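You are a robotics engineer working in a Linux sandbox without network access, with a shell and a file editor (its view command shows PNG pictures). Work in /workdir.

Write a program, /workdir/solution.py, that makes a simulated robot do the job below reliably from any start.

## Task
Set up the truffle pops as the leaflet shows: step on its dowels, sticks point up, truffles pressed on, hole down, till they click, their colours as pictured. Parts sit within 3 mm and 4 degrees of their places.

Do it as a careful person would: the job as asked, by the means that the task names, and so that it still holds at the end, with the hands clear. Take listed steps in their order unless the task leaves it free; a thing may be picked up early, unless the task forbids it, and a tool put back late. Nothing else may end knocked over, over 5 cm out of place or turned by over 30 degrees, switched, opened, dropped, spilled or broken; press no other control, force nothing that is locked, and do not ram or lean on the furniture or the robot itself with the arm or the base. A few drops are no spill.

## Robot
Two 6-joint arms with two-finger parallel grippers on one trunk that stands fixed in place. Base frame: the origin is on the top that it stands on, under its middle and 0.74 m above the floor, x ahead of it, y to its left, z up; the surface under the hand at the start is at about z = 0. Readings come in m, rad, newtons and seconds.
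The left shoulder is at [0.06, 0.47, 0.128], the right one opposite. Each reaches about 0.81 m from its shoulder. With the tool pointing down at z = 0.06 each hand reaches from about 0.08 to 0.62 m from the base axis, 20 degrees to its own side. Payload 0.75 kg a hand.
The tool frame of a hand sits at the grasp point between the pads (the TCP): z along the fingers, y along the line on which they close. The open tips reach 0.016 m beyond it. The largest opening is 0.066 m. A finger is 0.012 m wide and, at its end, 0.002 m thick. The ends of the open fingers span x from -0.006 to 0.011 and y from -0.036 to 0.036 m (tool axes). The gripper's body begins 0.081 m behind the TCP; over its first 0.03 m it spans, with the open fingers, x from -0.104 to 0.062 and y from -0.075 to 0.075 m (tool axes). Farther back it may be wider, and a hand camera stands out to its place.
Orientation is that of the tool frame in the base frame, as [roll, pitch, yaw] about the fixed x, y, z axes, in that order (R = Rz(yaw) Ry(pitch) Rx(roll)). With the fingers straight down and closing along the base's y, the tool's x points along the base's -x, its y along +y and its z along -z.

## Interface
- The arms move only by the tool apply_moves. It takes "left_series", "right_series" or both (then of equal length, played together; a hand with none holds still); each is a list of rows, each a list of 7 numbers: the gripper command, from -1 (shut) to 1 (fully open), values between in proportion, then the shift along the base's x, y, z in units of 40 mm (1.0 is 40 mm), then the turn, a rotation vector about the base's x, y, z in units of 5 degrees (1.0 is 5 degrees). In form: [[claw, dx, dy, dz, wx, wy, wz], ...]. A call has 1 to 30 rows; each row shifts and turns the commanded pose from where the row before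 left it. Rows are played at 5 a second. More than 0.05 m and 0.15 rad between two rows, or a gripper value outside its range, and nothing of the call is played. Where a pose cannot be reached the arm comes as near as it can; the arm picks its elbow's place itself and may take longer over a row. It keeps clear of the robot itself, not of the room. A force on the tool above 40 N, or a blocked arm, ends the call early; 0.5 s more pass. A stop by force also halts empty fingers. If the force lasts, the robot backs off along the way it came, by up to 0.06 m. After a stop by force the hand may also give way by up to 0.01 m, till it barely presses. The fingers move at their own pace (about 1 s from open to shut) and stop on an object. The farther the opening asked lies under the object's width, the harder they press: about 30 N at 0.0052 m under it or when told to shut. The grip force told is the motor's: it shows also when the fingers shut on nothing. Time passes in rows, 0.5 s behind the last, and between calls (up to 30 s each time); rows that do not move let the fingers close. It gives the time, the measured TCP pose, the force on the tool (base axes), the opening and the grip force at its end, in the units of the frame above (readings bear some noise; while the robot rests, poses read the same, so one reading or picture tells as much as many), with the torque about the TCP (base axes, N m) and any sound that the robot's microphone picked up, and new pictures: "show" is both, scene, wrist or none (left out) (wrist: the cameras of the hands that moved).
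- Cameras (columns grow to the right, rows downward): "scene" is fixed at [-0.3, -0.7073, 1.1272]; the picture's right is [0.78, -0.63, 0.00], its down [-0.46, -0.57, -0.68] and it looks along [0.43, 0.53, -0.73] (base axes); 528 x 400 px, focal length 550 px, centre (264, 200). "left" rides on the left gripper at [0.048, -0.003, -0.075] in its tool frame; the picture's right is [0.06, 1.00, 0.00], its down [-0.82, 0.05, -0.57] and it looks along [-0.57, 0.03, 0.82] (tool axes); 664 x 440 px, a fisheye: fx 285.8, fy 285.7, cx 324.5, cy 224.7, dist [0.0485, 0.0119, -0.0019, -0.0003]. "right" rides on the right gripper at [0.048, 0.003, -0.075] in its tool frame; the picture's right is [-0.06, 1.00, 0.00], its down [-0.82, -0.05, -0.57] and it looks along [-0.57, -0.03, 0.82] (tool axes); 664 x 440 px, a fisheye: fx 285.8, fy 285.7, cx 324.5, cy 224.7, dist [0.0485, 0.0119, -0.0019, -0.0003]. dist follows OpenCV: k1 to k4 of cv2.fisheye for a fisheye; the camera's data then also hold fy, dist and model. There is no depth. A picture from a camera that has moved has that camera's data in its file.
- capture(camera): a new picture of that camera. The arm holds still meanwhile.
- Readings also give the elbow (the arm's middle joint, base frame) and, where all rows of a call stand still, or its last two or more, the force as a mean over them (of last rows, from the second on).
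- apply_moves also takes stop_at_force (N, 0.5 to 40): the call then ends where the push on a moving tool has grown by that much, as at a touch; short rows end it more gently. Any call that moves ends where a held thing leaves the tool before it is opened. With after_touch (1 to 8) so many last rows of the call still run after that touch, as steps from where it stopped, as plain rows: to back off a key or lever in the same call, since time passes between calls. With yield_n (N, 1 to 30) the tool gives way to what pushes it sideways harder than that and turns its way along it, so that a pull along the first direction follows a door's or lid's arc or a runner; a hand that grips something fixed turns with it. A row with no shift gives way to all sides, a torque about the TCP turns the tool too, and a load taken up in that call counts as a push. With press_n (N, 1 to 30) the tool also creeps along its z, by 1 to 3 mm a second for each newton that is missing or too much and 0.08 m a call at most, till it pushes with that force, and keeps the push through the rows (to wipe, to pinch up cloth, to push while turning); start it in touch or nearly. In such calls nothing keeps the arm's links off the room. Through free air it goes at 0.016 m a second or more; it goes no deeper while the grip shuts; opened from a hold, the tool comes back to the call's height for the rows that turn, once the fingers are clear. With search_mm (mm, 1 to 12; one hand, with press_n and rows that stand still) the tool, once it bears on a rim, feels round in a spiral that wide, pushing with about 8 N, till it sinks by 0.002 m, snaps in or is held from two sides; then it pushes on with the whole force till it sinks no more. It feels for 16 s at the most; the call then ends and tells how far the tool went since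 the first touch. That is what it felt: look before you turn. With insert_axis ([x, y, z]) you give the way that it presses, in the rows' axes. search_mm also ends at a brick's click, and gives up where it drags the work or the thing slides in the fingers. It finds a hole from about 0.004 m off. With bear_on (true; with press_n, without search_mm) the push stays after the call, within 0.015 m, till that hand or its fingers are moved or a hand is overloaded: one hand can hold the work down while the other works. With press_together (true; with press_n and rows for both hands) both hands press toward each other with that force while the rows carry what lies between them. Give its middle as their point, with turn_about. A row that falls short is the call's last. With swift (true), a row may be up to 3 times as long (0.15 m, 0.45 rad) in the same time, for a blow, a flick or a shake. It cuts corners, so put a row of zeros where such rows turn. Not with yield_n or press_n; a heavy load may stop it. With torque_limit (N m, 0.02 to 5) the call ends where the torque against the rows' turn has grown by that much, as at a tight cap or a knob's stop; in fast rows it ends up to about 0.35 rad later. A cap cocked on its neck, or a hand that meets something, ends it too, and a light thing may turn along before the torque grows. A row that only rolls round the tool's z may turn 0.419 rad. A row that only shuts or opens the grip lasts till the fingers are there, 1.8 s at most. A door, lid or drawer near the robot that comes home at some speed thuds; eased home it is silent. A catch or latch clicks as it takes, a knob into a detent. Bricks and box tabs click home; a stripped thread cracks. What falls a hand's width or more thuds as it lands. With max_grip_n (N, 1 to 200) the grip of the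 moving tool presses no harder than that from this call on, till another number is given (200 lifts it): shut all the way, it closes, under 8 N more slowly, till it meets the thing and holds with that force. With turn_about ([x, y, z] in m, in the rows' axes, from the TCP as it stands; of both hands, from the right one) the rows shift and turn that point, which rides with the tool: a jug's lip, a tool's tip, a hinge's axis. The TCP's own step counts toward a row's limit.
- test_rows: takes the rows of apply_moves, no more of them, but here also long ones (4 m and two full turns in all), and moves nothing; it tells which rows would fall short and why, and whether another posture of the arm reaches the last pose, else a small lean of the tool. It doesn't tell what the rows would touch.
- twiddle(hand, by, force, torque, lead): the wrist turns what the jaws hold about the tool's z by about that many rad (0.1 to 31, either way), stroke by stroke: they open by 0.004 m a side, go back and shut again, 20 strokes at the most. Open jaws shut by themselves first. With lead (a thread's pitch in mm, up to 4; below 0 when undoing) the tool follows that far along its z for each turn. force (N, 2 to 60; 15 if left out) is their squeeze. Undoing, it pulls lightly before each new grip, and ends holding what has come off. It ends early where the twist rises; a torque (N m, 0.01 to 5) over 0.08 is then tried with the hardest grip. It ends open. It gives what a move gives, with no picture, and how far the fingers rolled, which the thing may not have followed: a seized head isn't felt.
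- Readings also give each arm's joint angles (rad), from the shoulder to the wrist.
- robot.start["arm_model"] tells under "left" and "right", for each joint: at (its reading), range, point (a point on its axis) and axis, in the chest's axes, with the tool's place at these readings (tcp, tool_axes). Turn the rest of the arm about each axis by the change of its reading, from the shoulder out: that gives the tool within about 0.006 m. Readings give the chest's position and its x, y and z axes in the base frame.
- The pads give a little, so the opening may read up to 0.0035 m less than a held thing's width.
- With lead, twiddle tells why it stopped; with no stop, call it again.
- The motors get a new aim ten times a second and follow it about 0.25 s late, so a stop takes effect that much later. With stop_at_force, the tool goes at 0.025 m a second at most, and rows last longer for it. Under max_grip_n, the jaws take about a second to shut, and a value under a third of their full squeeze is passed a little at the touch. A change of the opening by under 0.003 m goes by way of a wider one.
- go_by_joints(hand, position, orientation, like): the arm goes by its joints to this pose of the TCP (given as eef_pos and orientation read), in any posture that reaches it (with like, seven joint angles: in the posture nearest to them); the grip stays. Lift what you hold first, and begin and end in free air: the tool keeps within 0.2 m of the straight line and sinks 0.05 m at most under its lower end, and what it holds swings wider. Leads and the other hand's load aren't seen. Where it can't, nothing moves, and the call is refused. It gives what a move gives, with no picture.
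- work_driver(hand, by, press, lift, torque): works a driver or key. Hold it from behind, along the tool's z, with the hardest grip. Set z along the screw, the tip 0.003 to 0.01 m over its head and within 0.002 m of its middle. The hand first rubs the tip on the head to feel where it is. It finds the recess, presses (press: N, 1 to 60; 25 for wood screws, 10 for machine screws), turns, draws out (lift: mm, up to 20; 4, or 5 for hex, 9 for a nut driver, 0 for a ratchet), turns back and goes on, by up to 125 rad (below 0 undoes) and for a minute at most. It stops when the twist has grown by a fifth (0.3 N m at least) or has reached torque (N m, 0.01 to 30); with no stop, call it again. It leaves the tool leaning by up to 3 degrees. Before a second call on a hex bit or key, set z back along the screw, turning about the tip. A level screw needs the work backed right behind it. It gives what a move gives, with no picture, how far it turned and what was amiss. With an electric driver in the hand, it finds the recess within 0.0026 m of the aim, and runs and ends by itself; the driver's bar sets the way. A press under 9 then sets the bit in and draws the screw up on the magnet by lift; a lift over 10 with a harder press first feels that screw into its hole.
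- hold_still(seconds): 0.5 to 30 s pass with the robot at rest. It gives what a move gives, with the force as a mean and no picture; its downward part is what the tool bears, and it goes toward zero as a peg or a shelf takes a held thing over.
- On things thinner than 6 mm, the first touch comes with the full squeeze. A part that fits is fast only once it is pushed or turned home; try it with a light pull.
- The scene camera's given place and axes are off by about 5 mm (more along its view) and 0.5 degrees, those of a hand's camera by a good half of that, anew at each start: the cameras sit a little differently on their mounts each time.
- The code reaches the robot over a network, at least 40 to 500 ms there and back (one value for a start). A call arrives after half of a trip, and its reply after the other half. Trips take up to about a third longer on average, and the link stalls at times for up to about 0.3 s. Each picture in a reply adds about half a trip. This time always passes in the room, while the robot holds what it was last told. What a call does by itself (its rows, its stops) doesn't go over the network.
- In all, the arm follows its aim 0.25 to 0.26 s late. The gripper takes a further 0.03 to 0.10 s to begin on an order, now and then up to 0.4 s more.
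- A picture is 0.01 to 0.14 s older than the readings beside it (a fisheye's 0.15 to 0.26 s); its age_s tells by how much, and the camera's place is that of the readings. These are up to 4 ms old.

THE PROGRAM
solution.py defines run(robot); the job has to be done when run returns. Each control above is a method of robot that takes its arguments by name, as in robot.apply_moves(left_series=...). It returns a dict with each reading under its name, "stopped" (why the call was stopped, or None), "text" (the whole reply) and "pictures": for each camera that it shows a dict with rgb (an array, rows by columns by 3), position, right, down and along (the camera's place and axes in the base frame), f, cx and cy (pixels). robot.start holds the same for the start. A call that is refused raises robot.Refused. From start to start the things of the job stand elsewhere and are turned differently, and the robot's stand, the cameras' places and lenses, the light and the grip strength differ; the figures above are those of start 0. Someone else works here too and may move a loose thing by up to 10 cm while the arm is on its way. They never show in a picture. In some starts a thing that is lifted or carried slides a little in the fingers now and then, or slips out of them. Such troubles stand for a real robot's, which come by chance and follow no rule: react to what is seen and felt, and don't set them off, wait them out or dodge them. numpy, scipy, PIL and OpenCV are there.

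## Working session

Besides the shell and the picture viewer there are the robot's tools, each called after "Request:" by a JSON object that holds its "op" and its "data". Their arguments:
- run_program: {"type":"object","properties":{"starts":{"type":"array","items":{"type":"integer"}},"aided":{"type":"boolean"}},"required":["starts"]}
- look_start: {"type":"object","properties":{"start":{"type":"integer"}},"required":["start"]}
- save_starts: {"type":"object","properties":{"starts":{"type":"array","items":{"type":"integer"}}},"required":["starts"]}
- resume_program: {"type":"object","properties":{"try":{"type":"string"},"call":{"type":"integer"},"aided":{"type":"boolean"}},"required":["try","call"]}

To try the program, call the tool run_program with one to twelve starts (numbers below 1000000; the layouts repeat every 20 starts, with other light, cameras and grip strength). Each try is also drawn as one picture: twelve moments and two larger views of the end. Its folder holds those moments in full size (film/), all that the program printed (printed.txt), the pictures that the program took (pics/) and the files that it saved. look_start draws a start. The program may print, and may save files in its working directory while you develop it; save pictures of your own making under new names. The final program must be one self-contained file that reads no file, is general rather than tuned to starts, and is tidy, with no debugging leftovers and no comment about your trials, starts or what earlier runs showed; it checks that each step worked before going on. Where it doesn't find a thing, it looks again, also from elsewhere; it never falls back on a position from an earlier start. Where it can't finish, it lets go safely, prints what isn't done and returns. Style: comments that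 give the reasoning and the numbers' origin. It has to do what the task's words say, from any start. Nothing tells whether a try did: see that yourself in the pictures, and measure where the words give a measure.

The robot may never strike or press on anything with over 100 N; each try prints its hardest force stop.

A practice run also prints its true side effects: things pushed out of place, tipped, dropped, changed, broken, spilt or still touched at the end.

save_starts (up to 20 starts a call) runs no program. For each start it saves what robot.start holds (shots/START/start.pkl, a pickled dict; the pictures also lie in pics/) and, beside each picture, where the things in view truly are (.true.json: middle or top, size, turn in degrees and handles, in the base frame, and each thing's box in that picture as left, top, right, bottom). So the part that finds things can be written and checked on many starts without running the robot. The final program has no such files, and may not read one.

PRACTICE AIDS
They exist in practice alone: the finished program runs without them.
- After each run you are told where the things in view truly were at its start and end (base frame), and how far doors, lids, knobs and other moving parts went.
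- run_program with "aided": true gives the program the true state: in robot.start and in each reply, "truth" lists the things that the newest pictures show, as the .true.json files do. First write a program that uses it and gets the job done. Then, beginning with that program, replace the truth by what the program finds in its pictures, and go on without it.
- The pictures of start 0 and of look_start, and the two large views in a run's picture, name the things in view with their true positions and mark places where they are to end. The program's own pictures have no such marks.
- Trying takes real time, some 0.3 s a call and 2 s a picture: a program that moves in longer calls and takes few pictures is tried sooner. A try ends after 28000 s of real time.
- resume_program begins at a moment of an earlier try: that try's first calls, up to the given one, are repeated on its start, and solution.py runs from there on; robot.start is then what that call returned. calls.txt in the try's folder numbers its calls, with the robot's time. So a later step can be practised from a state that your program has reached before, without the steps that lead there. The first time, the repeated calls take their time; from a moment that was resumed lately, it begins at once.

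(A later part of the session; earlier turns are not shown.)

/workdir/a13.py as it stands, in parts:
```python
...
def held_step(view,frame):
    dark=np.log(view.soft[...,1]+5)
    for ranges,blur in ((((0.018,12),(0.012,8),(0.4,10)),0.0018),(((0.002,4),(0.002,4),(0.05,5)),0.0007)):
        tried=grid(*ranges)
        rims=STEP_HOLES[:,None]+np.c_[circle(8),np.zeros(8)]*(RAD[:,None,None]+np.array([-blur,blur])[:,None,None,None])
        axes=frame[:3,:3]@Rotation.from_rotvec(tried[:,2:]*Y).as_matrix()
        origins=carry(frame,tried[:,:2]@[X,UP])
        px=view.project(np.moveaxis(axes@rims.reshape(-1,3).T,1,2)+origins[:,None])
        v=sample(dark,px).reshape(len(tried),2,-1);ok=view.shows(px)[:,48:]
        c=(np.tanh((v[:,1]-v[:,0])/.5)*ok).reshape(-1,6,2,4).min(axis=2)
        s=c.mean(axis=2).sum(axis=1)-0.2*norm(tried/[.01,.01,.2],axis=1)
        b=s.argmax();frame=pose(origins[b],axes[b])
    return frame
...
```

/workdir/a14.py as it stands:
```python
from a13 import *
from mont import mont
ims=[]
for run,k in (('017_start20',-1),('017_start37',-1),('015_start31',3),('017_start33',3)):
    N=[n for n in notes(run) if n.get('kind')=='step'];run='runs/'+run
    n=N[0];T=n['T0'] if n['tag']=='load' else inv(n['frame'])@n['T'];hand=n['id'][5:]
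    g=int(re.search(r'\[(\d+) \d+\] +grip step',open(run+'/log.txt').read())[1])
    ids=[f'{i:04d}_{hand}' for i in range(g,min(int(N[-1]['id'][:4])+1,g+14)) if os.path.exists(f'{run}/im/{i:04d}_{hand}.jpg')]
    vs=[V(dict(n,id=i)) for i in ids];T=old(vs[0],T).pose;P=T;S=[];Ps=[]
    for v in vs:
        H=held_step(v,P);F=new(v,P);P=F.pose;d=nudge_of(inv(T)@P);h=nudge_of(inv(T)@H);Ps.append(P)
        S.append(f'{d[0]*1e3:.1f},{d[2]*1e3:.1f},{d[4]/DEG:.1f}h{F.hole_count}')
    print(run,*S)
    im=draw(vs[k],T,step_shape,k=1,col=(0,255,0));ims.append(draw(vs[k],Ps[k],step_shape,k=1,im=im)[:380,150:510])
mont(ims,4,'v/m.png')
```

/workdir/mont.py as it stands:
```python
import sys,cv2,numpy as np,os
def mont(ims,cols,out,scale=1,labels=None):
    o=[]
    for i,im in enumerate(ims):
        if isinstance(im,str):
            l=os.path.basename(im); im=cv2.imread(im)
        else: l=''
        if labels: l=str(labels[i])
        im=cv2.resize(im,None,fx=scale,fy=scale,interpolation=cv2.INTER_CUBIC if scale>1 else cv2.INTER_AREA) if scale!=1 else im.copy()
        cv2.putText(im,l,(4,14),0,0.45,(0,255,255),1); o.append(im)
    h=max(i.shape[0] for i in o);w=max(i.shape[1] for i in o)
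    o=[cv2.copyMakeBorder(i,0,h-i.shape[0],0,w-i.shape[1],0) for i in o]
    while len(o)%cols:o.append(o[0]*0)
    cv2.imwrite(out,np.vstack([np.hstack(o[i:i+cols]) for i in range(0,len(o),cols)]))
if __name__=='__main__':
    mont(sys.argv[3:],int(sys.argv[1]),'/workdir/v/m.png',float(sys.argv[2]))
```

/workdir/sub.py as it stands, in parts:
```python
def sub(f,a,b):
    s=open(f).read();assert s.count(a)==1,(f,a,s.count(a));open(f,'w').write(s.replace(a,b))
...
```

```bash
cd /workdir && cat src/60_room.py src/70_bench.py
```

```text
# ---------------------------------------------------------------------------
# Keeping clear of things
# ---------------------------------------------------------------------------


def hand_boxes(opening):
    """The hand as boxes (lowest and highest corner) in the tool's frame.

    Measured in side views from the other hand: wedge-shaped fingers with the 8 mm that they close
    by, their carriages, the rail, the small camera, the large housing opposite it, and the wrist.
    """
    depth = np.array([16, 8, 0, -10, -20, -30, -40, -57]) / 1000
    width = np.array([7.5, 10.5, 14, 18, 22, 26, 31]) / 1000
    thickness = np.array([5, 8.5, 13, 17.5, 21.5, 25, 28]) / 1000
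    boxes = []
    for side in (-1, 1):
        for near, far, x, y in [*zip(depth, depth[1:], width, thickness), (-0.057, -0.081, 0.022, 0.030)]:
            across = sorted([side * max(opening / 2 - 0.008, 0), side * (opening / 2 + y)])
            boxes.append([[-x, across[0], far], [x, across[1], near]])
    boxes += [[[-0.038, -0.077, -0.115], [0.028, 0.077, -0.081]],
              [[0.028, -0.012, -0.096], [0.064, 0.012, -0.070]],
              [[-0.115, -0.026, -0.160], [-0.038, 0.026, -0.103]],
              [[-0.040, -0.040, -0.230], [0.040, 0.040, -0.115]]]
    return np.array(boxes)


def beads(points, radius):
    """Obstacles are balls: rows of x, y, z and radius."""
    points = np.reshape(points, (-1, 3))
    return np.c_[points, np.full(len(points), radius)]


def block_beads(frame, size):
    steps = [np.linspace(-s / 2, s / 2, int(s / 0.011) + 2) for s in size[:2]]
    return beads(carry(frame, [[x, y, 0] for x in steps[0] for y in steps[1]]), 0.001)


def stick_beads(foot):
    return beads(carry(foot, np.outer(np.linspace(0.002, STICK_LENGTH - 0.002, 13), UP)), STICK_RADIUS)


def lowest(tool, boxes):
    """The height of the lowest corner of boxes that ride on the tool."""
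    return tool[2, 3] + (boxes * tool[2, :3]).min(axis=1).sum(axis=1).min()


def clearance(tool, boxes, obstacles):
    """The least gap between boxes that ride on the tool and the obstacles, up to 3 cm."""
    local = carry(inv(tool), obstacles[:, :3])
    near = np.all((local > boxes[:, 0].min(axis=0) - 0.045) & (local < boxes[:, 1].max(axis=0) + 0.045), axis=1)
    outside = np.maximum(boxes[:, 0] - local[near, None], local[near, None] - boxes[:, 1])
    gaps = norm(np.maximum(outside, 0), axis=2) + np.minimum(outside.max(axis=2), 0) - obstacles[near, 3:]
    return gaps.min(initial=0.03)


class Load:
    """What a hand holds: a step, stick or truffle, and its pose in the tool's frame.

    A truffle's frame lies in its middle, with the hole along -z.
    """

    # The height in its frame at which it is gripped, and how far out on the fingers that lies.
    GRIP = {"step": (-0.008, 0.0), "stick": (0.078, 0.005), "truffle": (0.0, 0.0035)}
    OPENING = {"step": 0.053, "stick": 0.019, "truffle": 0.045}  # 4 to 7 mm to spare on each side
    SQUEEZE = {"step": 0.034, "stick": 0.0, "truffle": 0.023}  # full force, but too little to flick it away
    WIDTH = {"step": (0.038, 0.047), "stick": (0.0015, 0.007), "truffle": (0.026, 0.035)}  # as it reads

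    def __init__(self, kind, frame, flavour=None):
        self.kind, self.frame, self.flavour = kind, frame, flavour
        self.skin = None  # a truffle's, for as long as it is sure where the hole faces

    @classmethod
    def hold(cls, kind, lean):
        """The pose in the tool's frame of an upright thing that is taken `lean` degrees aslant."""
        height, depth = cls.GRIP[kind]
        return pose(UP * depth) @ inv(pose(UP * height, tool_axes(0, lean * DEG)))

    def fills(self, opening):
        return self.WIDTH[self.kind][0] < opening < self.WIDTH[self.kind][1]

    def boxes(self):
        points, half = {"step": (grid((0.1, 4), (0.008, 1), (0, 0)) - UP * 0.015, 0.015),
                        "stick": (grid((0, 0), (0, 0), (0.047, 5)) + UP * 0.05, 0.004),
                        "truffle": (np.zeros((1, 3)), 0.014)}[self.kind]
        return carry(self.frame, points)[:, None] + [[-half], [half]]


# ---------------------------------------------------------------------------
# The bench: what lies where, looking for it, and getting about
# ---------------------------------------------------------------------------

ALL_ROUND = np.arange(0, 360, 15) * DEG
NO_WAY = (-np.inf, None)
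SPOTS = grid((0.14, 7), (0.3, 15), (0, 0)) + [0.31, 0, BOARD_Z]  # where a truffle might be laid down

# Places and leans from which a hand sees its half of the bench; it can't hover over its own foot.
STRIPS = ((0.16, 0.1, 2), (0.29, 0.1, 2), (0.42, 0.14, 2), (0.44, 0.38, 2), (0.33, 0.38, 2), (0.29, 0.36, -12),
          (0.13, 0.18, -22))


class Truffle:
    def __init__(self, middle, flavour, hole=-UP):
        self.middle, self.flavour, self.hole = middle, flavour, hole
        self.misses = 0


class Bench:
    def __init__(self, robot):
        self.robot = robot
        chest = robot.start["chest position"]
        self.belief = Belief({hand: Chain(robot.start["arm_model"][hand], chest) for hand in HANDS})
        self.arms = [Arm(robot, hand, self.belief) for hand in HANDS]
        self.blocks = self.belief.blocks
        self.step_on = False
        self.filled = {"holder": set(range(len(SLOTS))), "stand": set()}  # holes that have a stick
        self.topped = set()  # places that have a truffle
        self.truffles = []  # those that lie loose
        self.fallen = None  # the pose of a stick that lies loose
        self.flavours, self.panel = None, np.array([0.52, 0, 0.06])  # the leaflet, near till it is read
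        self.flat = np.zeros(len(SPOTS), bool)

    def other(self, arm):
        return self.arms[arm is self.arms[0]]

    def carrier(self, kind):
        return next((arm for arm in self.arms if arm.load and arm.load.kind == kind), None)

    def socket(self, name, index):
        """The pose of a stick that stands in this hole."""
        return self.blocks[name] @ pose(HOLES[name][index] - UP * DEPTH[name])

    def pop(self, place):
        """The pose of the truffle at this place: the point reaches 1 mm past its middle."""
        return self.socket("stand", place) @ pose(UP * (STICK_LENGTH - 0.001))

    def shape(self, name):
        return {"stand": stand_shape(self.step_on, self.carrier("step"), self.filled["stand"]),
                "step": step_shape, "holder": holder_shape(self.filled["holder"])}[name]

    # -- getting about ------------------------------------------------------

    def obstacles(self, but=()):
        """All that a hand must miss, leaving out what it is about to touch."""
        found = {name: block_beads(frame, SIZE[name]) for name, frame in self.blocks.items()}
        if self.step_on:
            found["step"] = block_beads(self.blocks["stand"] @ STEP_SEAT, SIZE["step"])
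        for name in self.filled.keys() & self.blocks.keys():
            for index in self.filled[name]:
                found[name, index] = stick_beads(self.socket(name, index))
        for place in self.topped:
            found["pop", place] = beads(self.pop(place)[:3, 3], TRUFFLE_RADIUS + 0.002)
        for truffle in self.truffles:
            found[truffle] = beads(truffle.middle, TRUFFLE_RADIUS + 0.001)
        sheet = grid((0, 0), (0.22, 11), (0.14, 7)) + [0, 0.16, 0.08]  # the panel is its lower right corner
        found["leaflet"] = beads(self.panel + sheet + np.outer(0.005 + 0.3 * sheet[:, 2], X), 0.01)
        found["trunk"] = beads(np.outer(np.arange(0, 0.32, 0.02), UP), 0.05)
        for arm in self.arms:
            found[arm] = beads(arm.chain.shoulder + np.outer([-0.1, -0.06, -0.02, 0.02], UP), 0.07)
        return np.concatenate([balls for key, balls in found.items() if key not in but])

    @staticmethod
    def lifted(arm, frame, z):
        """The pose raised to at least z; drawn toward the shoulder, or tipped, to stay in reach."""
        frame = at_height(frame, max(z, frame[2, 3]))
        for _ in range(6):
            wrist = arm.chain.to_wrist(frame)
            room = np.sqrt((arm.chain.upper + arm.chain.fore - 0.008) ** 2 - wrist[2] ** 2)
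            frame = pose(level(heading(wrist)) * min(0, room - norm(wrist[:2]))) @ frame
            joints = arm.chain.joints(frame)
            joints[4] = min(joints[4], Chain.BEND)
            reached = arm.chain.forward(joints)[0]
            frame[:3, :3] = reached[:3, :3]
        return reached

    def travel(self, arm, target, look=False):
        """Rise, cross and come down, at the least height that clears everything by 2 cm."""
        other, boxes = self.other(arm), hand_boxes(arm.opening)
        if arm.load:
            boxes = np.concatenate([boxes, arm.load.boxes()])
        low, high = np.split(hand_boxes(other.opening), 2, axis=1)
        other_hand = carry(other.tool, low + (high - low) * (0.5 + grid(*[(0.5, 1)] * 3)))
        obstacles = np.concatenate([self.obstacles(), beads(other_hand, 0.012)])
        start, routes = arm.tool, []
        for z in np.arange(min(start[2, 3], target[2, 3], 0.26), 0.29, 0.02):
            route = arm.chain.swing(self.lifted(arm, start, z), self.lifted(arm, target, z))
            # A truffle, 5 cm high at most, may lie anywhere by now.
            gap = min(min(clearance(frame, boxes, obstacles), lowest(frame, boxes) - 0.04) for frame in route)
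            routes.append((gap - 0.02 * z, z, route))
            if gap > 0.02:
                break
        z, route = max(routes, key=lambda tried: tried[0])[1:]
        if max(r[0] for r in routes) < 0.005: say('   tight travel', mm(max(r[0] for r in routes) + 0.02 * z))  #DEV
        rise, fall = ([self.lifted(arm, frame, h) for h in np.arange(frame[2, 3], z, 0.03)] for frame in (start, target))
        arm.go(*rise[1:], *route[::3], route[-1], *fall[:0:-1], target, look=look)

    def park(self, arm):
        rest = pose([0.30, arm.side * 0.42, 0.23], tool_axes(-arm.side * 12 * DEG, 10 * DEG))
        if norm(rest[:3, 3] - arm.tool[:3, 3]) > 0.03:
            self.travel(arm, rest)

    def best_turn(self, arm, frame, hold, opening, obstacles, turns=ALL_ROUND, toll=lambda tool: 0):
        """How to turn a thing about the z of its pose `frame`, if the tool has it at `hold`.

        Gives the merit and the turn. Merit is the hand's gap to the obstacles, up to 12 mm, less
        a little for a stretched, leaning or twisted arm, and less the `toll` on the tool's pose.
        """
        boxes, best = hand_boxes(opening), NO_WAY
        obstacles = obstacles[norm(obstacles[:, :2] - frame[:2, 3], axis=1) < 0.24]
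        for by in turns:
            tool = frame @ spun(by) @ inv(hold)
            spare = min(arm.chain.spare(tool), arm.chain.spare(raised(tool, 0.06)))
            if spare <= 0:
                continue
            elbow, spin = arm.chain.joints(tool)[[2, 5]]
            merit = 0.2 * min(spare, 0.02) - 0.002 * abs(spin) - 0.006 * angle(tool[:3, 2], -UP)
            merit -= 0.05 * max(0, 0.95 - elbow)  # straighter than this, its height scatters by 3 mm
            merit -= toll(tool)
            if merit + 0.012 > best[0]:
                gap = min(clearance(raised(tool, h), boxes, obstacles) for h in (0, 0.015, 0.035, 0.06))
                gap = min(gap, lowest(tool, boxes[boxes[:, 1, 2] < -0.025]) - BOARD_Z - 0.008)  # over the tray's rim
                if gap > 0.001 and merit + min(gap, 0.012) > best[0]:
                    best = merit + min(gap, 0.012), spun(by)
        return best

    def poor_view(self, arm, name):
        """A toll on poses from which little of a block shows above the fingers."""
        marks = carry(self.blocks[name], grid((0.5, 3), (0.5, 1), (0, 0)) * SIZE[name])

        def toll(tool):
            pixels = arm.view.project(carry(inv(tool @ arm.mount), marks))
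            return 0.015 * max(0, 0.45 - np.mean(arm.view.shows(pixels) & (pixels[:, 1] < 190)))
        return toll

    # -- looking --------------------------------------------------------------

    def viewpoint(self, arm, point, height, lean=0, swing=0):
        """A pose whose camera, `height` above `point`, sees it just above the fingertips.

        The hand is swung about the vertical, and tipped toward the point till that is in reach.
        """
        outward = heading(point - arm.chain.shoulder)
        for tip in sorted(np.arange(-48, 64, 4) * DEG, key=abs):
            axes = turn(level(outward - np.pi / 2) * tip) @ tool_axes(outward + arm.side * swing * DEG, lean * DEG)
            sight = axes @ [-np.sin(12 * DEG), 0, np.cos(12 * DEG)]
            tool = pose(point + sight * height / sight[2] - axes @ arm.mount[:3, 3], axes)
            if arm.chain.spare(tool) > 0.005:
                return tool
        raise Setback(f"the {arm.hand} hand can't look at {point.round(2)}")

    def peer(self, arm, point, height, lean=0, swing=0):
        """Look at a point from above, from higher up if something stands in the hand's way."""
        self.park(self.other(arm))
        for height in np.arange(height, height + 0.16, 0.03):
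            tool = self.viewpoint(arm, point, height, lean, swing)
            if clearance(tool, hand_boxes(arm.opening), self.obstacles()) > 0.02:
                break
        self.travel(arm, tool, look=True)

    def peer_across(self, arm, middle, length, height, lean=0):
        """The picture is wide and low, so something long should lie across it."""
        across = (heading(length) - heading(middle - arm.chain.shoulder)) % np.pi - np.pi / 2
        self.peer(arm, middle, height, lean, arm.side * np.clip(across / DEG, -70, 70))

    def free_arm(self, point):
        """The empty hand that is nearest to a point, opened so that its fingers hide little."""
        arm = min(self.arms, key=lambda arm: (arm.load is not None, norm(point - arm.chain.shoulder)))
        arm.set_grip(WIDEST)
        return arm

    def fit(self, arm, name):
        """A block fitted to the arm's newest picture, and how many spots on it show bare board."""
        fit = self.belief.fit(arm, arm.view, name, self.shape(name))
        top = grid((1, 10), (1, 3), (0, 0)) * (SIZE[name] / 2 - 0.003)
        fit.bare = arm.view.grey(arm.view.project(carry(fit.pose, top))).sum()
        return fit

    def sight(self, arm, name, least=0):
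        """Learn from the arm's newest picture where a block is. False if it isn't there."""
        fit = self.fit(arm, name)
        good = fit.edge_count >= least and fit.surprise < 7 and fit.bare < 7
        if not good or fit.bare > 2: say('   sight', name, good, 'bare', fit.bare, 'edges', fit.edge_count, 'surprise', round(fit.surprise, 1)); note('sight', arm.view, name=name, T=fit.pose)  #DEV
        if good:
            self.belief.learn(fit)
            arm.view.frame = arm.camera
        return good

    def rough(self, view, name):
        """Begin anew with a block where a picture shows it, facing as it did before."""
        frame = find_block(view, name, self.blocks.get("stand") if name == "step" else None)
        if frame is not None:
            backward = frame[:3, 0] @ self.blocks.get(name, frame)[:3, 0] < 0
            self.belief.place(name, frame @ spun(np.pi * backward))
        return frame is not None

    def recognise(self, arm, name):
        """Find a block afresh in the arm's newest picture.

        A neighbour of its colour may draw the rough find along its length, so shifts are tried
        too. The holes tell the bare stand's front.
        """
        def likeness(frame):
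            self.blocks[name] = frame
            fit = self.fit(arm, name)
            return fit.edge_count + 50 * fit.hole_count - 20 * fit.bare - 5 * fit.surprise

        if not self.rough(arm.view, name):
            return False
        turns = (0, np.pi) if name == "stand" and not self.step_on else (0,)
        self.blocks[name] = max([self.blocks[name] @ pose(X * shift) @ spun(by)
                                 for shift in (0, 0.02, -0.02, 0.045, -0.045) for by in turns], key=likeness)
        if name != "holder" and not self.step_on and self.fit(arm, name).hole_count < 3:
            return False
        return self.sight(arm, name, least=250)

    def sweep(self):
        """Look down on the whole bench, strip by strip; yields the arm after each picture."""
        for arm in self.arms[::-1]:
            if arm.load is None:
                arm.set_grip(WIDEST)
                for x, y, lean in STRIPS:
                    self.park(self.other(arm))
                    self.travel(arm, pose([x, arm.side * y, 0.23], tool_axes(0, lean * DEG)), look=True)
                    yield arm

    def locate(self, name):
        """Find a block: where it was last, where the scene camera shows it, then everywhere."""
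        def seen_closely():
            for _ in range(3):
                middle, length = self.blocks[name][:3, 3], self.blocks[name][:3, 0]
                arm = self.free_arm(middle)
                self.peer_across(arm, middle, length, 0.24)
                found = self.recognise(arm, name)
                if norm(self.blocks[name][:3, 3] - middle) < 0.04:
                    return found
            return False

        if name in self.blocks and seen_closely():
            return
        if self.rough(self.scene(), name) and seen_closely():
            return
        if not any(self.rough(arm.view, name) and seen_closely() for arm in self.sweep()):
            raise Setback(f"the {name} isn't to be seen")

    def measure_stick(self, view):
        """The pose of a fallen stick that this picture may show, from two closer ones; or None."""
        found = find_stick(view, self.obstacles(but=list(SIZE)))
        say('   stick?', found is not None, round(view.best)); note('lying', view, known=self.obstacles(but=list(SIZE)))  #DEV
        if found is None:
            return None
        ends = view.frame[:3, 3] + found[0] * (0.03 - view.frame[2, 3]) / found[0][:, 2:]
        arm, seen = self.free_arm(ends.mean(axis=0)), []
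        for lean in (20, -12, 4, 36):
            self.peer_across(arm, ends.mean(axis=0), ends[1] - ends[0], 0.14, lean)
            found = find_stick(arm.view, self.obstacles(but=list(SIZE)))
            say('   close', found and round(found[1], 2), round(arm.view.best), mm(arm.camera[:3, 3])); note('lying', arm.view, known=self.obstacles(but=list(SIZE)))  #DEV
            if found is None:
                continue
            order = 1 if (found[0][1] - found[0][0]) @ (ends[1] - ends[0]) > 0 else -1
            seen.append((arm.camera[:3, 3], found[0][::order], found[1] * order))
            for earlier in seen[:-1]:
                eyes, rays, tapers = (np.array(both) for both in zip(earlier, seen[-1]))
                foot, point = (crossing(eyes, rays[:, end]) for end in ((0, 1) if tapers.sum() > 0 else (1, 0)))
                say('   pair', mm(foot), mm(point), mm(norm(point - foot)), tapers, tr('stick', (foot + point) / 2))  #DEV
                if angle(*rays).min() > 12 * DEG and abs(norm(point - foot) - STICK_LENGTH) < 0.008 and tapers.prod() > 0:
                    along, side = unit(point - foot), unit(np.cross(UP, point - foot))
                    return pose(foot, np.c_[np.cross(side, along), side, along])
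        return None

    def locate_stick(self):
        """Look for a fallen stick along the way that sticks are carried, then everywhere."""
        def looks():
            for share, swing in ((0, 0), (0.5, 0), (1, 0), (0, 60), (1, 60)):
                point = between(self.blocks["holder"], self.blocks["stand"], share, 0)[:3, 3]
                arm = self.free_arm(point)
                self.peer(arm, point, 0.26, swing=swing)
                yield arm
            yield from self.sweep()

        found = (self.measure_stick(arm.view) for arm in looks())
        self.fallen = next((frame for frame in found if frame is not None), None)

    def scene(self):
        for arm in self.arms:
            self.park(arm)
        return View(self.robot.capture(camera="scene")["pictures"]["scene"])

    def note_truffles(self, view):
        """Bring the list of loose truffles up to date with a picture."""
        def steep(point):
            return angle(point - view.frame[:3, 3], -UP) < 50 * DEG

        patch = grid((0.008, 1), (0.008, 1), (0, 0))
        self.truffles = [truffle for truffle in self.truffles
                         if not (steep(truffle.middle) and view.grey(view.pixels(truffle.middle + patch)).all())]
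        for middle, ball in find_truffles(view):
            by_size = carry(view.frame, ball.middle)
            on_block = any(np.all(np.abs(carry(inv(frame), by_size)[:2]) < SIZE[name][:2] / 2 + 0.005)
                           for name, frame in self.blocks.items())
            if steep(middle) and middle[0] < self.panel[0] + 0.02 and (not on_block or ball.cover > 0.7):
                middle = by_size if on_block else middle
                known = [t for t in self.truffles if t.flavour == ball.flavour and norm((t.middle - middle)[:2]) < 0.028]
                if known:
                    known[0].middle = middle
                else:
                    self.truffles.append(Truffle(middle, ball.flavour))

    def search(self, enough):
        """Note the truffles, the flat free spots and the leaflet, strip by strip, till `enough()`."""
        for arm in self.sweep():
            view = arm.view
            self.note_truffles(view)
            pixels = view.pixels(SPOTS[:, None] + grid((0.03, 3), (0.03, 3), (0, 0)))
            smooth = sample(ndimage.maximum_filter(view.roughness(), 11), pixels) < 0.025
            self.flat |= np.all(view.grey(pixels) & smooth, axis=1)
            self.flavours, self.panel = read_leaflet(view) or (self.flavours, self.panel)
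            if enough():
                return True
        return False

    def survey(self):
        """Find the blocks, learn both arms' errors on the stand, and read the leaflet."""
        for arm in self.arms:
            mounted = arm.find_mount(View(self.robot.start["pictures"][arm.hand]))
            self.park(arm)
            if not arm.find_mount(arm.look()) and not mounted:
                raise Setback(f"the {arm.hand} camera doesn't show its fingers")
        scene = self.scene()
        for name in SIZE:
            self.rough(scene, name)
        for name in ("holder", "stand", "step"):
            self.locate(name)
        for arm in self.arms:
            for height, lean, swing in ((0.2, 0, 70), (0.15, 25, 30), (0.17, 10, -35)):
                self.peer(arm, self.blocks["stand"][:3, 3], height, lean, swing)
                self.sight(arm, "stand", least=150) or self.recognise(arm, "stand")
                self.note_truffles(arm.view)
        self.search(lambda: self.flavours and len(self.truffles) >= len(PLACES))
        if not self.flavours:
            raise Setback("the leaflet couldn't be read")
```

```bash
cd /workdir && cat src/20_chain.py src/50_arm.py; cat dev.py; cat sub.py; cat build.py
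```

```text
# ---------------------------------------------------------------------------
# An arm's joints
# ---------------------------------------------------------------------------


class Chain:
    """Waist, shoulder, elbow and a three-joint wrist, with the lengths of the arm model."""

    FLANGE = turn(Y * np.pi / 2)  # the fingers point along the last link
    BEND = 2.1  # the wrist's end at 2.2 rad, less its error

    def __init__(self, model, chest):
        points = np.array(model["point"]) + chest
        self.shoulder = points[1]
        self.upper, self.fore = norm(points[3] - points[1]), norm(points[5] - points[3])
        self.hand = norm(np.add(model["tcp"], chest) - points[5])

    def forward(self, joints):
        """The tool's pose, and its shift and turn for each rad of each joint."""
        axes, point, hinges, places = np.eye(3), self.shoulder, [], []
        links = (0, self.upper, self.fore, 0, 0, self.hand)
        for value, hinge, link in zip(joints, (UP, Y, Y, X, Y, X), links):
            hinges.append(axes @ hinge)
            places.append(point)
            axes = axes @ turn(hinge * value)
            point = point + axes[:, 0] * link
        jacobian = np.c_[np.cross(hinges, point - np.array(places)), hinges].T
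        return pose(point, axes @ self.FLANGE), jacobian

    def to_wrist(self, tool):
        return tool[:3, 3] - self.hand * tool[:3, 2] - self.shoulder

    def joints(self, tool):
        """The joint angles for a pose, elbow up and wrist bent downward."""
        wrist = self.to_wrist(tool)
        cosine = (wrist @ wrist - self.upper ** 2 - self.fore ** 2) / (2 * self.upper * self.fore)
        waist, elbow = heading(wrist), np.arccos(np.clip(cosine, -1, 1))
        lift = -np.arctan2(wrist[2], norm(wrist[:2]))
        lift -= np.arctan2(self.fore * np.sin(elbow), self.upper + self.fore * np.cos(elbow))
        rest = (turn(UP * waist) @ turn(Y * (lift + elbow))).T @ tool[:3, :3] @ self.FLANGE.T
        return np.array([waist, lift, elbow, np.arctan2(rest[1, 0], -rest[2, 0]),
                         np.arccos(np.clip(rest[0, 0], -1, 1)), np.arctan2(rest[0, 1], rest[0, 2])])

    def swing(self, start, end):
        """Poses some 3 cm apart on the way between two, when each joint turns evenly."""
        first, last = self.joints(start), self.joints(end)
        count = int(np.abs((last - first) / [0.06, 0.06, 0.08, 0.1, 0.1, 0.1]).max()) + 2
        return [self.forward(joints)[0] for joints in np.linspace(first, last, count)]

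    def spare(self, tool):
        """How far a pose lies inside the arm's range, in m; a joint's rad counts as 0.1 m.

        A straight elbow or wrist is left out too: there a tiny shift needs a big joint move.
        So are a hand close to its own upper arm and an elbow that swings out sideways past its
        shoulder, where a wall may stand.
        """
        waist, lift, elbow, roll, bend, spin = self.joints(tool)
        stretch = self.upper + self.fore - 0.012 - norm(self.to_wrist(tool))
        outward = self.upper * np.cos(lift) * np.sin(waist) * np.sign(self.shoulder[1])
        return min(stretch, 0.035 - outward, norm(self.to_wrist(tool)[:2]) - 0.14,
                   0.1 * min(2.6 - elbow, 1.7 - abs(roll), bend - 0.3, self.BEND - bend, 2.9 - abs(spin)))

# ---------------------------------------------------------------------------
# What is known: the arms' errors and the blocks' poses, in one Kalman filter
# ---------------------------------------------------------------------------

HANDS = ("left", "right")


class Belief:
    """Each picture of a block corrects both the block's pose and the arm that took it.

    The hands lie up to 6 degrees from their readings. That is put down to an offset of each
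    joint, sag under gravity, an offset of the tool, play in the gears and the reading's noise.
    """

    OFFSET, SAG, TOOL, PLAY, NOISE = (slice(6 * i, 6 * i + 6) for i in range(5))
    ARM_SPREAD = np.r_[np.array([1, 1, 1, 2.5, 1.5, 2.5]) * DEG,
                       [1e-6, 0.015, 0.015, 0.015, 0.02, 1e-6],
                       [0.001] * 3, [0.4 * DEG] * 3,
                       np.array([0.1, 0.08, 0.1, 0.4, 0.4, 0.25]) * DEG,
                       [0.0003] * 3, [0.08 * DEG] * 3]
    PAD_X = 0.0029  # the middle of the pads, which is the tool's origin here, from the given TCP

    def __init__(self, chains):
        self.chains = chains
        self.part = {hand: slice(30 * i, 30 * i + 30) for i, hand in enumerate(HANDS)}
        self.part.update({name: slice(60 + 6 * i, 66 + 6 * i) for i, name in enumerate(SIZE)})
        self.spread = np.diag(np.r_[self.ARM_SPREAD, self.ARM_SPREAD, np.ones(18)] ** 2)
        self.errors = {hand: np.zeros(30) for hand in HANDS}
        for errors in self.errors.values():
            errors[self.TOOL][0] = self.PAD_X
        self.blocks = {}

    def _joint_errors(self, hand, joints):
        errors, lever = self.errors[hand], self.chains[hand].forward(joints)[1][2]
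        return errors[self.OFFSET] + errors[self.PLAY] - errors[self.SAG] * lever

    def tool(self, hand, joints):
        """Where the tool truly is at these joint readings."""
        flange = self.chains[hand].forward(joints + self._joint_errors(hand, joints))[0]
        return flange @ nudge(self.errors[hand][self.TOOL] + self.errors[hand][self.NOISE])

    def joints(self, hand, tool):
        """The motors' angles at which the tool truly has this pose."""
        joints = self.chains[hand].joints(tool @ inv(nudge(self.errors[hand][self.TOOL])))
        return joints - self._joint_errors(hand, joints)

    def moved(self, hand, way):
        """The play is new after some 10 cm of travel, the noise at every reading."""
        keep = np.ones(len(self.spread))
        mine = keep[self.part[hand]]
        mine[self.PLAY], mine[self.NOISE] = np.exp(-(way + 0.002) / 0.1), 0
        self.errors[hand] *= mine
        self.spread *= np.outer(keep, keep)
        self.spread[self.part[hand], self.part[hand]] += np.diag((1 - mine ** 2) * self.ARM_SPREAD ** 2)

    def place(self, name, frame):
        """Begin anew with a block that was found roughly; it lies about level."""
        part = self.part[name]
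        self.blocks[name] = frame
        self.spread[part, :] = self.spread[:, part] = 0
        self.spread[part, part] = np.diag(np.square([0.012, 0.012, 0.001, 0.8 * DEG, 0.8 * DEG, 5 * DEG]))

    def touched(self, name, times=1.0):
        """The block may have slid a little, or rocked on the board's edge."""
        part = self.part[name]
        self.spread[part, part] += np.diag(np.square(times * np.r_[0.001, 0.001, 0.0002, 0.6 * DEG, 0.3 * DEG, 0.5 * DEG]))

    def fit(self, arm, view, name, shape):
        """Fit a block to the arm's newest picture; nothing is learnt from it yet."""
        block, tool = self.blocks[name], arm.tool
        jacobian = self.chains[arm.hand].forward(arm.joints)[1]
        own_axes = np.kron(np.eye(2), tool[:3, :3])
        lever = np.eye(6)
        lever[:3, 3:] = np.cross(block[:3, 3] - tool[:3, 3], np.eye(3))
        effect = np.zeros((6, len(self.spread)))
        effect[:, self.part[name]] = np.eye(6)
        effect[:, self.part[arm.hand]] = -np.kron(np.eye(2), block[:3, :3].T) @ lever @ np.hstack(
            [jacobian, -jacobian * jacobian[2], own_axes, jacobian, own_axes])
        spread = effect @ self.spread @ effect.T
        guess = inv(view.frame) @ block
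        doubt = np.sqrt(np.diag(spread)[:3].max() + 0.01 * np.diag(spread)[3:].max())
        fit = Fit(view, shape, guess, spread, min(45, 6 + 3 * doubt * view.focal[0] / norm(guess[:3, 3])))
        fit.gain, fit.learnt = self.spread @ effect.T @ inv(spread), spread - fit.spread
        return fit

    def learn(self, fit):
        change = fit.gain @ fit.change
        self.spread -= fit.gain @ fit.learnt @ fit.gain.T
        self.spread = (self.spread + self.spread.T) / 2
        for hand in HANDS:
            self.errors[hand] += change[self.part[hand]]
        for name in self.blocks:
            self.blocks[name] = self.blocks[name] @ nudge(change[self.part[name]])


# ---------------------------------------------------------------------------
# Moving an arm
# ---------------------------------------------------------------------------

WIDEST = 0.066


class Setback(Exception):
    """A step didn't work out; the job lets go safely, looks again and tries anew."""


def between(start, end, share, hand_length=0.2):
    """A pose on the way from one to another. The wrist goes straight, so it stays in reach."""
    axes = turn(share * turn_of(end[:3, :3] @ start[:3, :3].T)) @ start[:3, :3]
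    wrists = [frame[:3, 3] - hand_length * frame[:3, 2] for frame in (start, end)]
    return pose(wrists[0] + share * (wrists[1] - wrists[0]) + hand_length * axes[:, 2], axes)


def path_through(frames, pace):
    """Poses at most `pace` and 0.11 rad apart, from behind the first frame to the last."""
    path = []
    for start, end in zip(frames, frames[1:]):
        change = nudge_of(inv(start) @ end)
        count = int(np.ceil(max(norm(change[:3]) / pace, norm(change[3:]) / 0.11, 1e-9)))
        path += [between(start, end, (i + 1) / count) for i in range(count)]
    return path


class Arm:
    """One arm with its gripper and camera. All its poses are true ones, not readings."""

    # A joint stays put till its command is this far ahead (friction over stiffness), in rad.
    SLACK = np.array([5.0, 8.5, 7.5, 2.0, 2.0, 1.5]) / 1000
    STIFFNESS = 160  # N m / rad
    PLAY = np.array([4.0, 0, 0, 10, 8, 4]) / 1000  # a motor turns this far before its link follows

    def __init__(self, robot, hand, belief):
        self.robot, self.hand, self.belief = robot, hand, belief
        self.chain, self.side = belief.chains[hand], 1 if hand == "left" else -1
        self.asked, self.view = WIDEST, View(robot.start["pictures"][hand])
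        self.cast = self.view.cast
        self._take(robot.start)
        self.command, self.load, self.clicks = self.reading, None, 0
        # The given mount is some millimetres off; find_mount mends that.
        self.mount = pose(-X * belief.PAD_X) @ inv(self.reading) @ self.view.frame

    def _take(self, reply):
        def read(name):
            return np.array(reply[f"{self.hand}_{name}"], float)
        self.reading = pose(read("eef_pos"), Rotation.from_euler("xyz", read("orientation")).as_matrix())
        self.joints = self.chain.joints(self.reading)
        self.opening = float(read("opening"))
        self.force = read("contact_force")  #DEV

    @property
    def tool(self):
        return self.belief.tool(self.hand, self.joints)

    @property
    def grip(self):
        return float(np.clip(2 * self.asked / WIDEST - 1, -1, 1))

    @property
    def camera(self):
        return self.tool @ self.mount

    def look(self):
        """A picture, with fresh readings since a resting arm still creeps a little."""
        self._play([[self.grip] + [0.0] * 6], look=True)
        return self.view

    def find_mount(self, view):
        """Fit the camera's place on the hand to the open fingers' outline."""
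        doubt = np.diag(np.square([0.004] * 3 + [0.3 * DEG] * 3))
        fit = Fit(view, fingers_shape(self.opening), inv(self.mount), doubt, 35)
        found = fit.support[[1, 2, 4, 5]].min() > 60
        if found:
            self.mount = inv(fit.pose)
        return found

    def _play(self, rows, look=False):
        """Play rows in calls of 30. A stop of any kind is a setback."""
        for first in range(0, len(rows), 30):
            show = "wrist" if look and first + 30 >= len(rows) else "none"
            try:
                reply = self.robot.apply_moves(**{f"{self.hand}_series": rows[first:first + 30]}, show=show)
            except self.robot.Refused as refusal:
                self.command = self.reading
                raise Setback(f"a move was refused ({refusal})") from refusal
            before = self.reading
            self._take(reply)
            way = nudge_of(inv(before) @ self.reading)
            self.belief.moved(self.hand, norm(way[:3]) + 0.2 * norm(way[3:]))
            sounds = " ".join(line for line in reply["text"].splitlines() if line.startswith("heard"))
            self.clicks += "snap" in sounds or "click" in sounds
            if reply["stopped"] or "out of reach" in reply["text"]:
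                self.command = self.reading  # the robot has put its command about there
                raise Setback(reply["stopped"] or f"the {self.hand} arm fell short")
        if look:
            self.view = View(reply["pictures"][self.hand], self.cast)
            self.view.frame = self.camera

    def _send(self, joint_path, look=False):
        """Command a series of joint angles."""
        frames = [self.command] + [self.chain.forward(joints)[0] for joints in joint_path]
        frames = frames[:1] + path_through(frames, 0.045)
        self.command = frames[-1]
        self._play([[self.grip, *((b[:3, 3] - a[:3, 3]) / 0.04).tolist(),
                     *(turn_of(b[:3, :3] @ a[:3, :3].T) / (5 * DEG)).tolist()]
                    for a, b in zip(frames, frames[1:])], look)

    def go(self, *waypoints, pace=0.035, look=False, free=True):
        """Move through poses and come to rest at the last, `pace` m a row.

        Each joint's command leads by its slack; the last row takes the lead away, or the arm
        would creep on. Where a move through `free` air ends tells where the robot's command
        lies, which no reading gives.
        """
        path = path_through([self.tool, *waypoints], pace)
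        joints = np.array([self.belief.joints(self.hand, frame) for frame in [self.tool] + path])
        led = joints[1:] + self.SLACK * np.clip(np.diff(joints, axis=0) * len(path) / 0.002, -1, 1)
        self._send([*led, led[-1], joints[-1]], look)
        if free:
            far_off = norm(self.reading[:3, 3] - self.command[:3, 3]) > 0.004
            self.command = between(self.command, self.reading, 0.8 if far_off else 0.4)

    def come_down(self, target, trust):
        """Reach a pose from a little above it, each joint always from the same side, and look.

        Friction and play then err alike every time, so the next go can make up for this one's
        miss; since moves also scatter by 0.5 mm, it makes up for the share `trust` of it.
        """
        joints = np.array([self.belief.joints(self.hand, raised(target, h)) for h in (0.009, 0.006, 0.003, 0)])
        side = np.where(joints[-1] - joints[0] > -0.001, 1, -1)
        back, lead = joints[0] - side * (self.PLAY + 2 * self.SLACK), side * self.SLACK
        self._send([back, back, joints[0], *(joints[1:] + lead)], look=True)
        self.command = self.chain.forward(joints[-1] + lead + trust * (self.joints - joints[-1]))[0]

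    def sink(self, depth, newtons=0.0, look=True):
        """Go on straight down, and then press. The joints keep their lead, so the hand doesn't stray.

        To press, each joint's command goes ahead by its share of the load. A command that
        merely lay lower would also drag the hand toward the shoulder.
        """
        path = [self.chain.joints(raised(self.command, -d)) for d in np.linspace(0, depth, int(depth / 0.003) + 2)]
        bend = self.chain.forward(self.joints)[1][2] / self.STIFFNESS
        self._send(path[1:] + [path[-1] - bend * n for n in np.linspace(0, newtons, int(newtons) + 2)[1:]], look)

    def ease(self):
        """Take the load off without moving."""
        self._send([self.joints])

    def set_grip(self, opening, look=False):
        self.asked = opening
        if look or abs(opening - self.opening) > 0.001:
            self._play([[self.grip] + [0.0] * 6] * 2, look)
# ---- dev hooks ----
import pickle, time, os, sys, traceback
cv2.setNumThreads(1)
np.set_printoptions(suppress=True, linewidth=200, precision=3)
mm = lambda v: (np.asarray(v) * 1000).round(1)
class DevRobot:
    def __init__(s, robot):
        s.r = robot; s.start = robot.start; s.Refused = robot.Refused; s.n = 0; s.t = 0; s.truth = {}; s.last = robot.start; s.pics = []
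    def __getattr__(s, name):
        def f(**kw):
            r = getattr(s.r, name)(**kw); s.n += 1; s.t = r.get('t', s.t); s.last = r
            if 'truth' in r: s.truth = r['truth']
            for c, p in (r.get('pictures') or {}).items():
                p['id'] = f'{s.n:04d}_{c}'; os.makedirs('im', exist_ok=True)
                cv2.imwrite(f'im/{p["id"]}.jpg', np.asarray(p['rgb'])[..., ::-1], [cv2.IMWRITE_JPEG_QUALITY, 97, cv2.IMWRITE_JPEG_SAMPLING_FACTOR, cv2.IMWRITE_JPEG_SAMPLING_FACTOR_444])
            x = [l for l in r['text'].split('\n') if not l.startswith(('left_', 'right_', 'chest', 't:', 'taken', 'stops so far', 'left joints', 'right joints', 'truth'))]
            if x: say('   >>', ' | '.join(x)[:260])
            return r
        return f
DR = None
LOGF = None
def say(*a):
    global LOGF
    if LOGF is None: LOGF = open('log.txt', 'w')
    print(f'[{DR.n} {DR.t:.0f}]', *a, file=LOGF, flush=True)
def tr(name, near):
    c = [t for t in DR.truth if name in t['name']]
    if not c: return None
    t = min(c, key=lambda t: norm(t['centre'] - near))
    return f"TRUE d{mm(t['centre'] - near)} z{t['centre'][2]} yaw{t['yaw']} tilt{t['tilt']}" if norm(t['centre'] - near) < .03 else None
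def note(tag, view, **kw):
    with open('notes.pkl', 'ab') as f: pickle.dump(dict(tag=tag, id=view.id, frame=view.frame, cast=view.cast, lens=view.lens, **kw), f)
_vi = View.__init__
def _v(s, p, *a): _vi(s, p, *a); s.id = p.get('id'); s.lens = {k: v for k, v in p.items() if k != 'rgb'}
View.__init__ = _v
_bf = Belief.fit
def _f(s, arm, view, name, shape):
    F = _bf(s, arm, view, name, shape)
    say(f'      fit {arm.hand[0]} {name} e{F.edge_count} h{F.hole_count} s{F.surprise:.1f}', mm(F.change[:3]), (F.change[3:] / DEG).round(1))
    return F
Belief.fit = _f
def tl(arm):
    l = arm.load; return tr(l.kind, carry(arm.tool @ l.frame, UP * {'step': -.015, 'stick': .05, 'truffle': 0}[l.kind]))
RESUME = None; STOP = lambda job: False
class P_(pickle.Pickler):
    def persistent_id(s, o):
        if isinstance(o, DevRobot): return 'robot'
        if isinstance(o, type) and globals().get(o.__name__) is o and o.__module__ == Arm.__module__: return 'c' + o.__name__
class U_(pickle.Unpickler):
    def persistent_load(s, i): return DR if i == 'robot' else None if i == 'none' else globals()[i[1:]]
View.__getstate__ = lambda s: {k: s.__dict__[k] for k in ('focal', 'centre', 'dist', 'size', 'frame')}
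def ckpt(job):
    os.makedirs('ck', exist_ok=True)
    with open(f'ck/{DR.n}.pkl', 'wb') as f: P_(f).dump((job, DR.n))
    return STOP(job)
def begin(robot):
    global DR
    DR = DevRobot(robot)
    if DROPS: DROP.extend(DROPS[int(abs(robot.start['left_eef_pos'][0]) * 1e4 + abs(robot.start['right_eef_pos'][1]) * 1e4) % len(DROPS)]); say('DROP plan', DROP)
    if RESUME: Job.__init__ = lambda s, r: None
    return DR
def resumed(job):
    if RESUME: job, DR.n = U_(open('/workdir/runs/' + RESUME, 'rb')).load()
    return job
SPOIL = []
def spoil(hole):
    if not SPOIL: return hole
    v = SPOIL.pop(0); say('SPOIL', v); return turn(np.array(v) * DEG) @ hole
DROP = []; DROPS = None
_hv = Handling.hover
def _h(s, arm, seat, height):
    if DROP and arm.load.kind == DROP[0][0] and len(s.filled['stand']) + len(s.topped) >= DROP[0][1]:
        DROP.pop(0); rng = np.random.default_rng(int(abs(arm.joints[0]) * 1e6))
        goal = raised(seat(), height) @ inv(arm.load.frame); share = rng.uniform(0, .8)
        mid = between(arm.tool, goal, share); s.park(s.other(arm)); s.travel(arm, s.lifted(arm, mid, .21))
        keep = arm.asked; arm.set_grip(arm.opening + .006); arm.set_grip(keep); say('DROPPED', share, mm(arm.tool[:3, 3]))
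        raise Setback('dropped')
    return _hv(s, arm, seat, height)
Handling.hover = _h
def sub(f,a,b):
    s=open(f).read();assert s.count(a)==1,(f,a,s.count(a));open(f,'w').write(s.replace(a,b))
def span(f,a,b,new):
    s=open(f).read();assert s.count(a)==1,(f,a,s.count(a));i=s.index(a);j=s.index(b,i+len(a)) if b else len(s);open(f,'w').write(s[:i]+new+s[j:])
import glob,sys
src=''.join(open(f).read() for f in sorted(glob.glob('/workdir/src/*.py'))).rstrip()+'\n'
if 'final' not in sys.argv:
    src+='\n\n'+open('/workdir/dev.py').read()
    for a in sys.argv[1:]: src+='\n'+(open(a).read() if a.endswith('.py') else a)+'\n'
else: src=''.join(l for l in src.splitlines(True) if not l.rstrip().endswith('#DEV'))
open('/workdir/solution.py','w').write(src)
compile(src,'solution.py','exec')
```

```bash
cd /workdir && python3 - <<'E'
from sub import *
sub('a13.py',"(((0.002,4),(0.002,4),(0.05,5)),0.0007)):","(((0.002,4),(0.002,4),(0.05,5)),0.0008),(((0.0008,4),(0.0008,4),(0.015,3)),0.0004)):")
E
time (python3 a13.py 0 > o0.txt & python3 a13.py 1 > o1.txt; wait); cat o0.txt o1.txt; python3 a14.py
```

```text
015_start23 [1.7 0.1 0.3][0.7 0.4 0.1] h3 [1.4 0.1 0.2][0.  0.2 0.1] h3 [5, 6]
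015_start25 [1.  0.2 0.3][0.6 0.1 0.1] h2 [2.3 0.1 0.1][0.  0.3 0. ] h2 [0, 6]
015_start27 [0.2 0.4 1.2][1.4 0.6 0.2] h4 [0.9 0.4 1.3][0.  0.4 0.1] h5 [5, 6]
015_start29 [1.6 0.1 0.8][0.6 1.1 0.2] h4 [1.6 0.1 0.1][0.  1.  0.1] h5 [6, 6]
015_start32 [1.1 0.3 0.9][1.6 1.3 0.3] h4 [0.6 0.2 0.5][0.  1.5 0.2] h4 [3, 6]
017_start20 [1.8 0.3 3.2][0.9 1.3 0.3] h4 [1.3 0.2 4.3][0.  0.7 0.1] h4 [4, 6]
017_start22 [1.2 0.1 0.3][0.5 0.4 0.1] h4 [1.2 0.  0.1][0.  0.4 0. ] h4 [5, 6]
017_start28 [2.2 0.6 2. ][0.6 1.4 0.4] h3 [1.5 0.1 0.5][0.  1.4 0. ] h3 [2, 6]
017_start33 [16.8  2.2  4.4][0.9 2.2 0.5] h0 [3.  0.1 0.7][0.  1.9 0.1] h1 [0, 6]
017_start35 [6.2 1.5 6.2][0.8 1.9 0.9] h4 [1.8 0.2 0.5][0.  1.1 0. ] h4 [5, 6]
017_start38 [5.7 2.  3.6][0.7 1.5 0.8] h2 [1.9 0.  0.2][0.  0.1 0.1] h2 [6, 6]
015_start24 [2.7 0.1 0.5][0.4 0.4 0.1] h4 [2.8 0.2 0.4][0.  0.5 0.1] h4 [5, 6]
015_start26 [5.1 1.2 4.3][1.4 1.7 0.8] h4 [2.5 0.1 0.8][0.1 1.5 0.2] h4 [6, 6]
015_start28 [1.9 0.2 0.5][0.5 1.3 0.2] h4 [1.2 0.2 0.5][0.  1.1 0.1] h4 [5, 6]
015_start31 [4.7 1.1 3.4][0.4 3.3 0.7] h4 [4.1 0.1 1.3][0.  3.7 0. ] h3 [6, 6]
015_start33 [19.9  2.2  3.6][1.  1.7 0.7] h0 [4.2 0.6 0.8][0.1 1.3 0.2] h0 [0, 1]
015_start36 [1.9 0.6 1.1][0.4 2.1 0.2] h4 [1.9 0.5 0.7][0.  1.7 0.1] h5 [4, 6]
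017_start21 [1.3 0.5 1.4][0.6 0.7 0.3] h4 [1.1 0.4 0.9][0.  0.4 0.2] h4 [4, 6]
017_start25 [1.4 0.1 0.1][0.8 0.2 0.1] h3 [1.5 0.  0.1][0.  0.2 0.1] h3 [6, 6]
017_start34 [2.7 0.2 0.4][0.5 0.8 0.2] h3 [2.7 0.1 0.3][0.  0.8 0.1] h3 [6, 4]
017_start37 [1.8 0.2 0.8][0.8 0.4 0. ] h4 [1.4 0.1 0.2][0.  0.5 0.1] h4 [5, 6]
017_start39 [0.2 0.2 0.6][0.5 0.9 0.2] h4 [0.2 0.2 0.3][0. 1. 0.] h4 [6, 6]
runs/017_start20 -0.0,-0.0,0.0h3 1.3,0.1,0.2h0 -0.7,0.2,-0.1h4 -0.7,0.0,-0.0h4 -0.7,-0.0,-0.0h4 -0.8,-0.1,-0.0h4 -1.0,-0.4,-0.5h4 -1.0,-0.3,-0.5h4 -0.8,-4.3,-0.6h4 -0.8,-4.3,-0.6h4 -0.9,-4.3,-0.6h4 -0.9,-4.3,-0.7h4
runs/017_start37 -0.3,-0.0,-0.0h4 1.4,-0.1,0.3h0 -0.2,-0.1,0.5h4 -0.2,0.1,0.4h4 -0.2,0.2,0.3h4
runs/015_start31 1.5,0.2,0.2h3 0.6,0.0,0.3h3 2.4,0.0,0.4h2 1.9,-0.1,0.3h2 2.1,-0.0,0.3h2 4.1,0.2,3.7h3 1.9,1.3,-0.4h3
runs/017_start33 -2.6,0.1,-0.1h0 -1.6,-0.2,-0.7h1 -2.6,-0.1,-0.6h1 -2.2,-0.0,-0.6h1 -2.6,0.0,-0.6h1 -2.3,0.0,-0.6h1 -3.0,0.0,-0.6h1 -1.0,0.6,1.9h1 -2.5,0.7,1.9h1 -2.4,0.7,1.9h1 -2.5,0.6,1.9h0 -2.5,0.6,1.8h1
real	0m54.282s
user	1m44.184s
sys	0m1.917s
```

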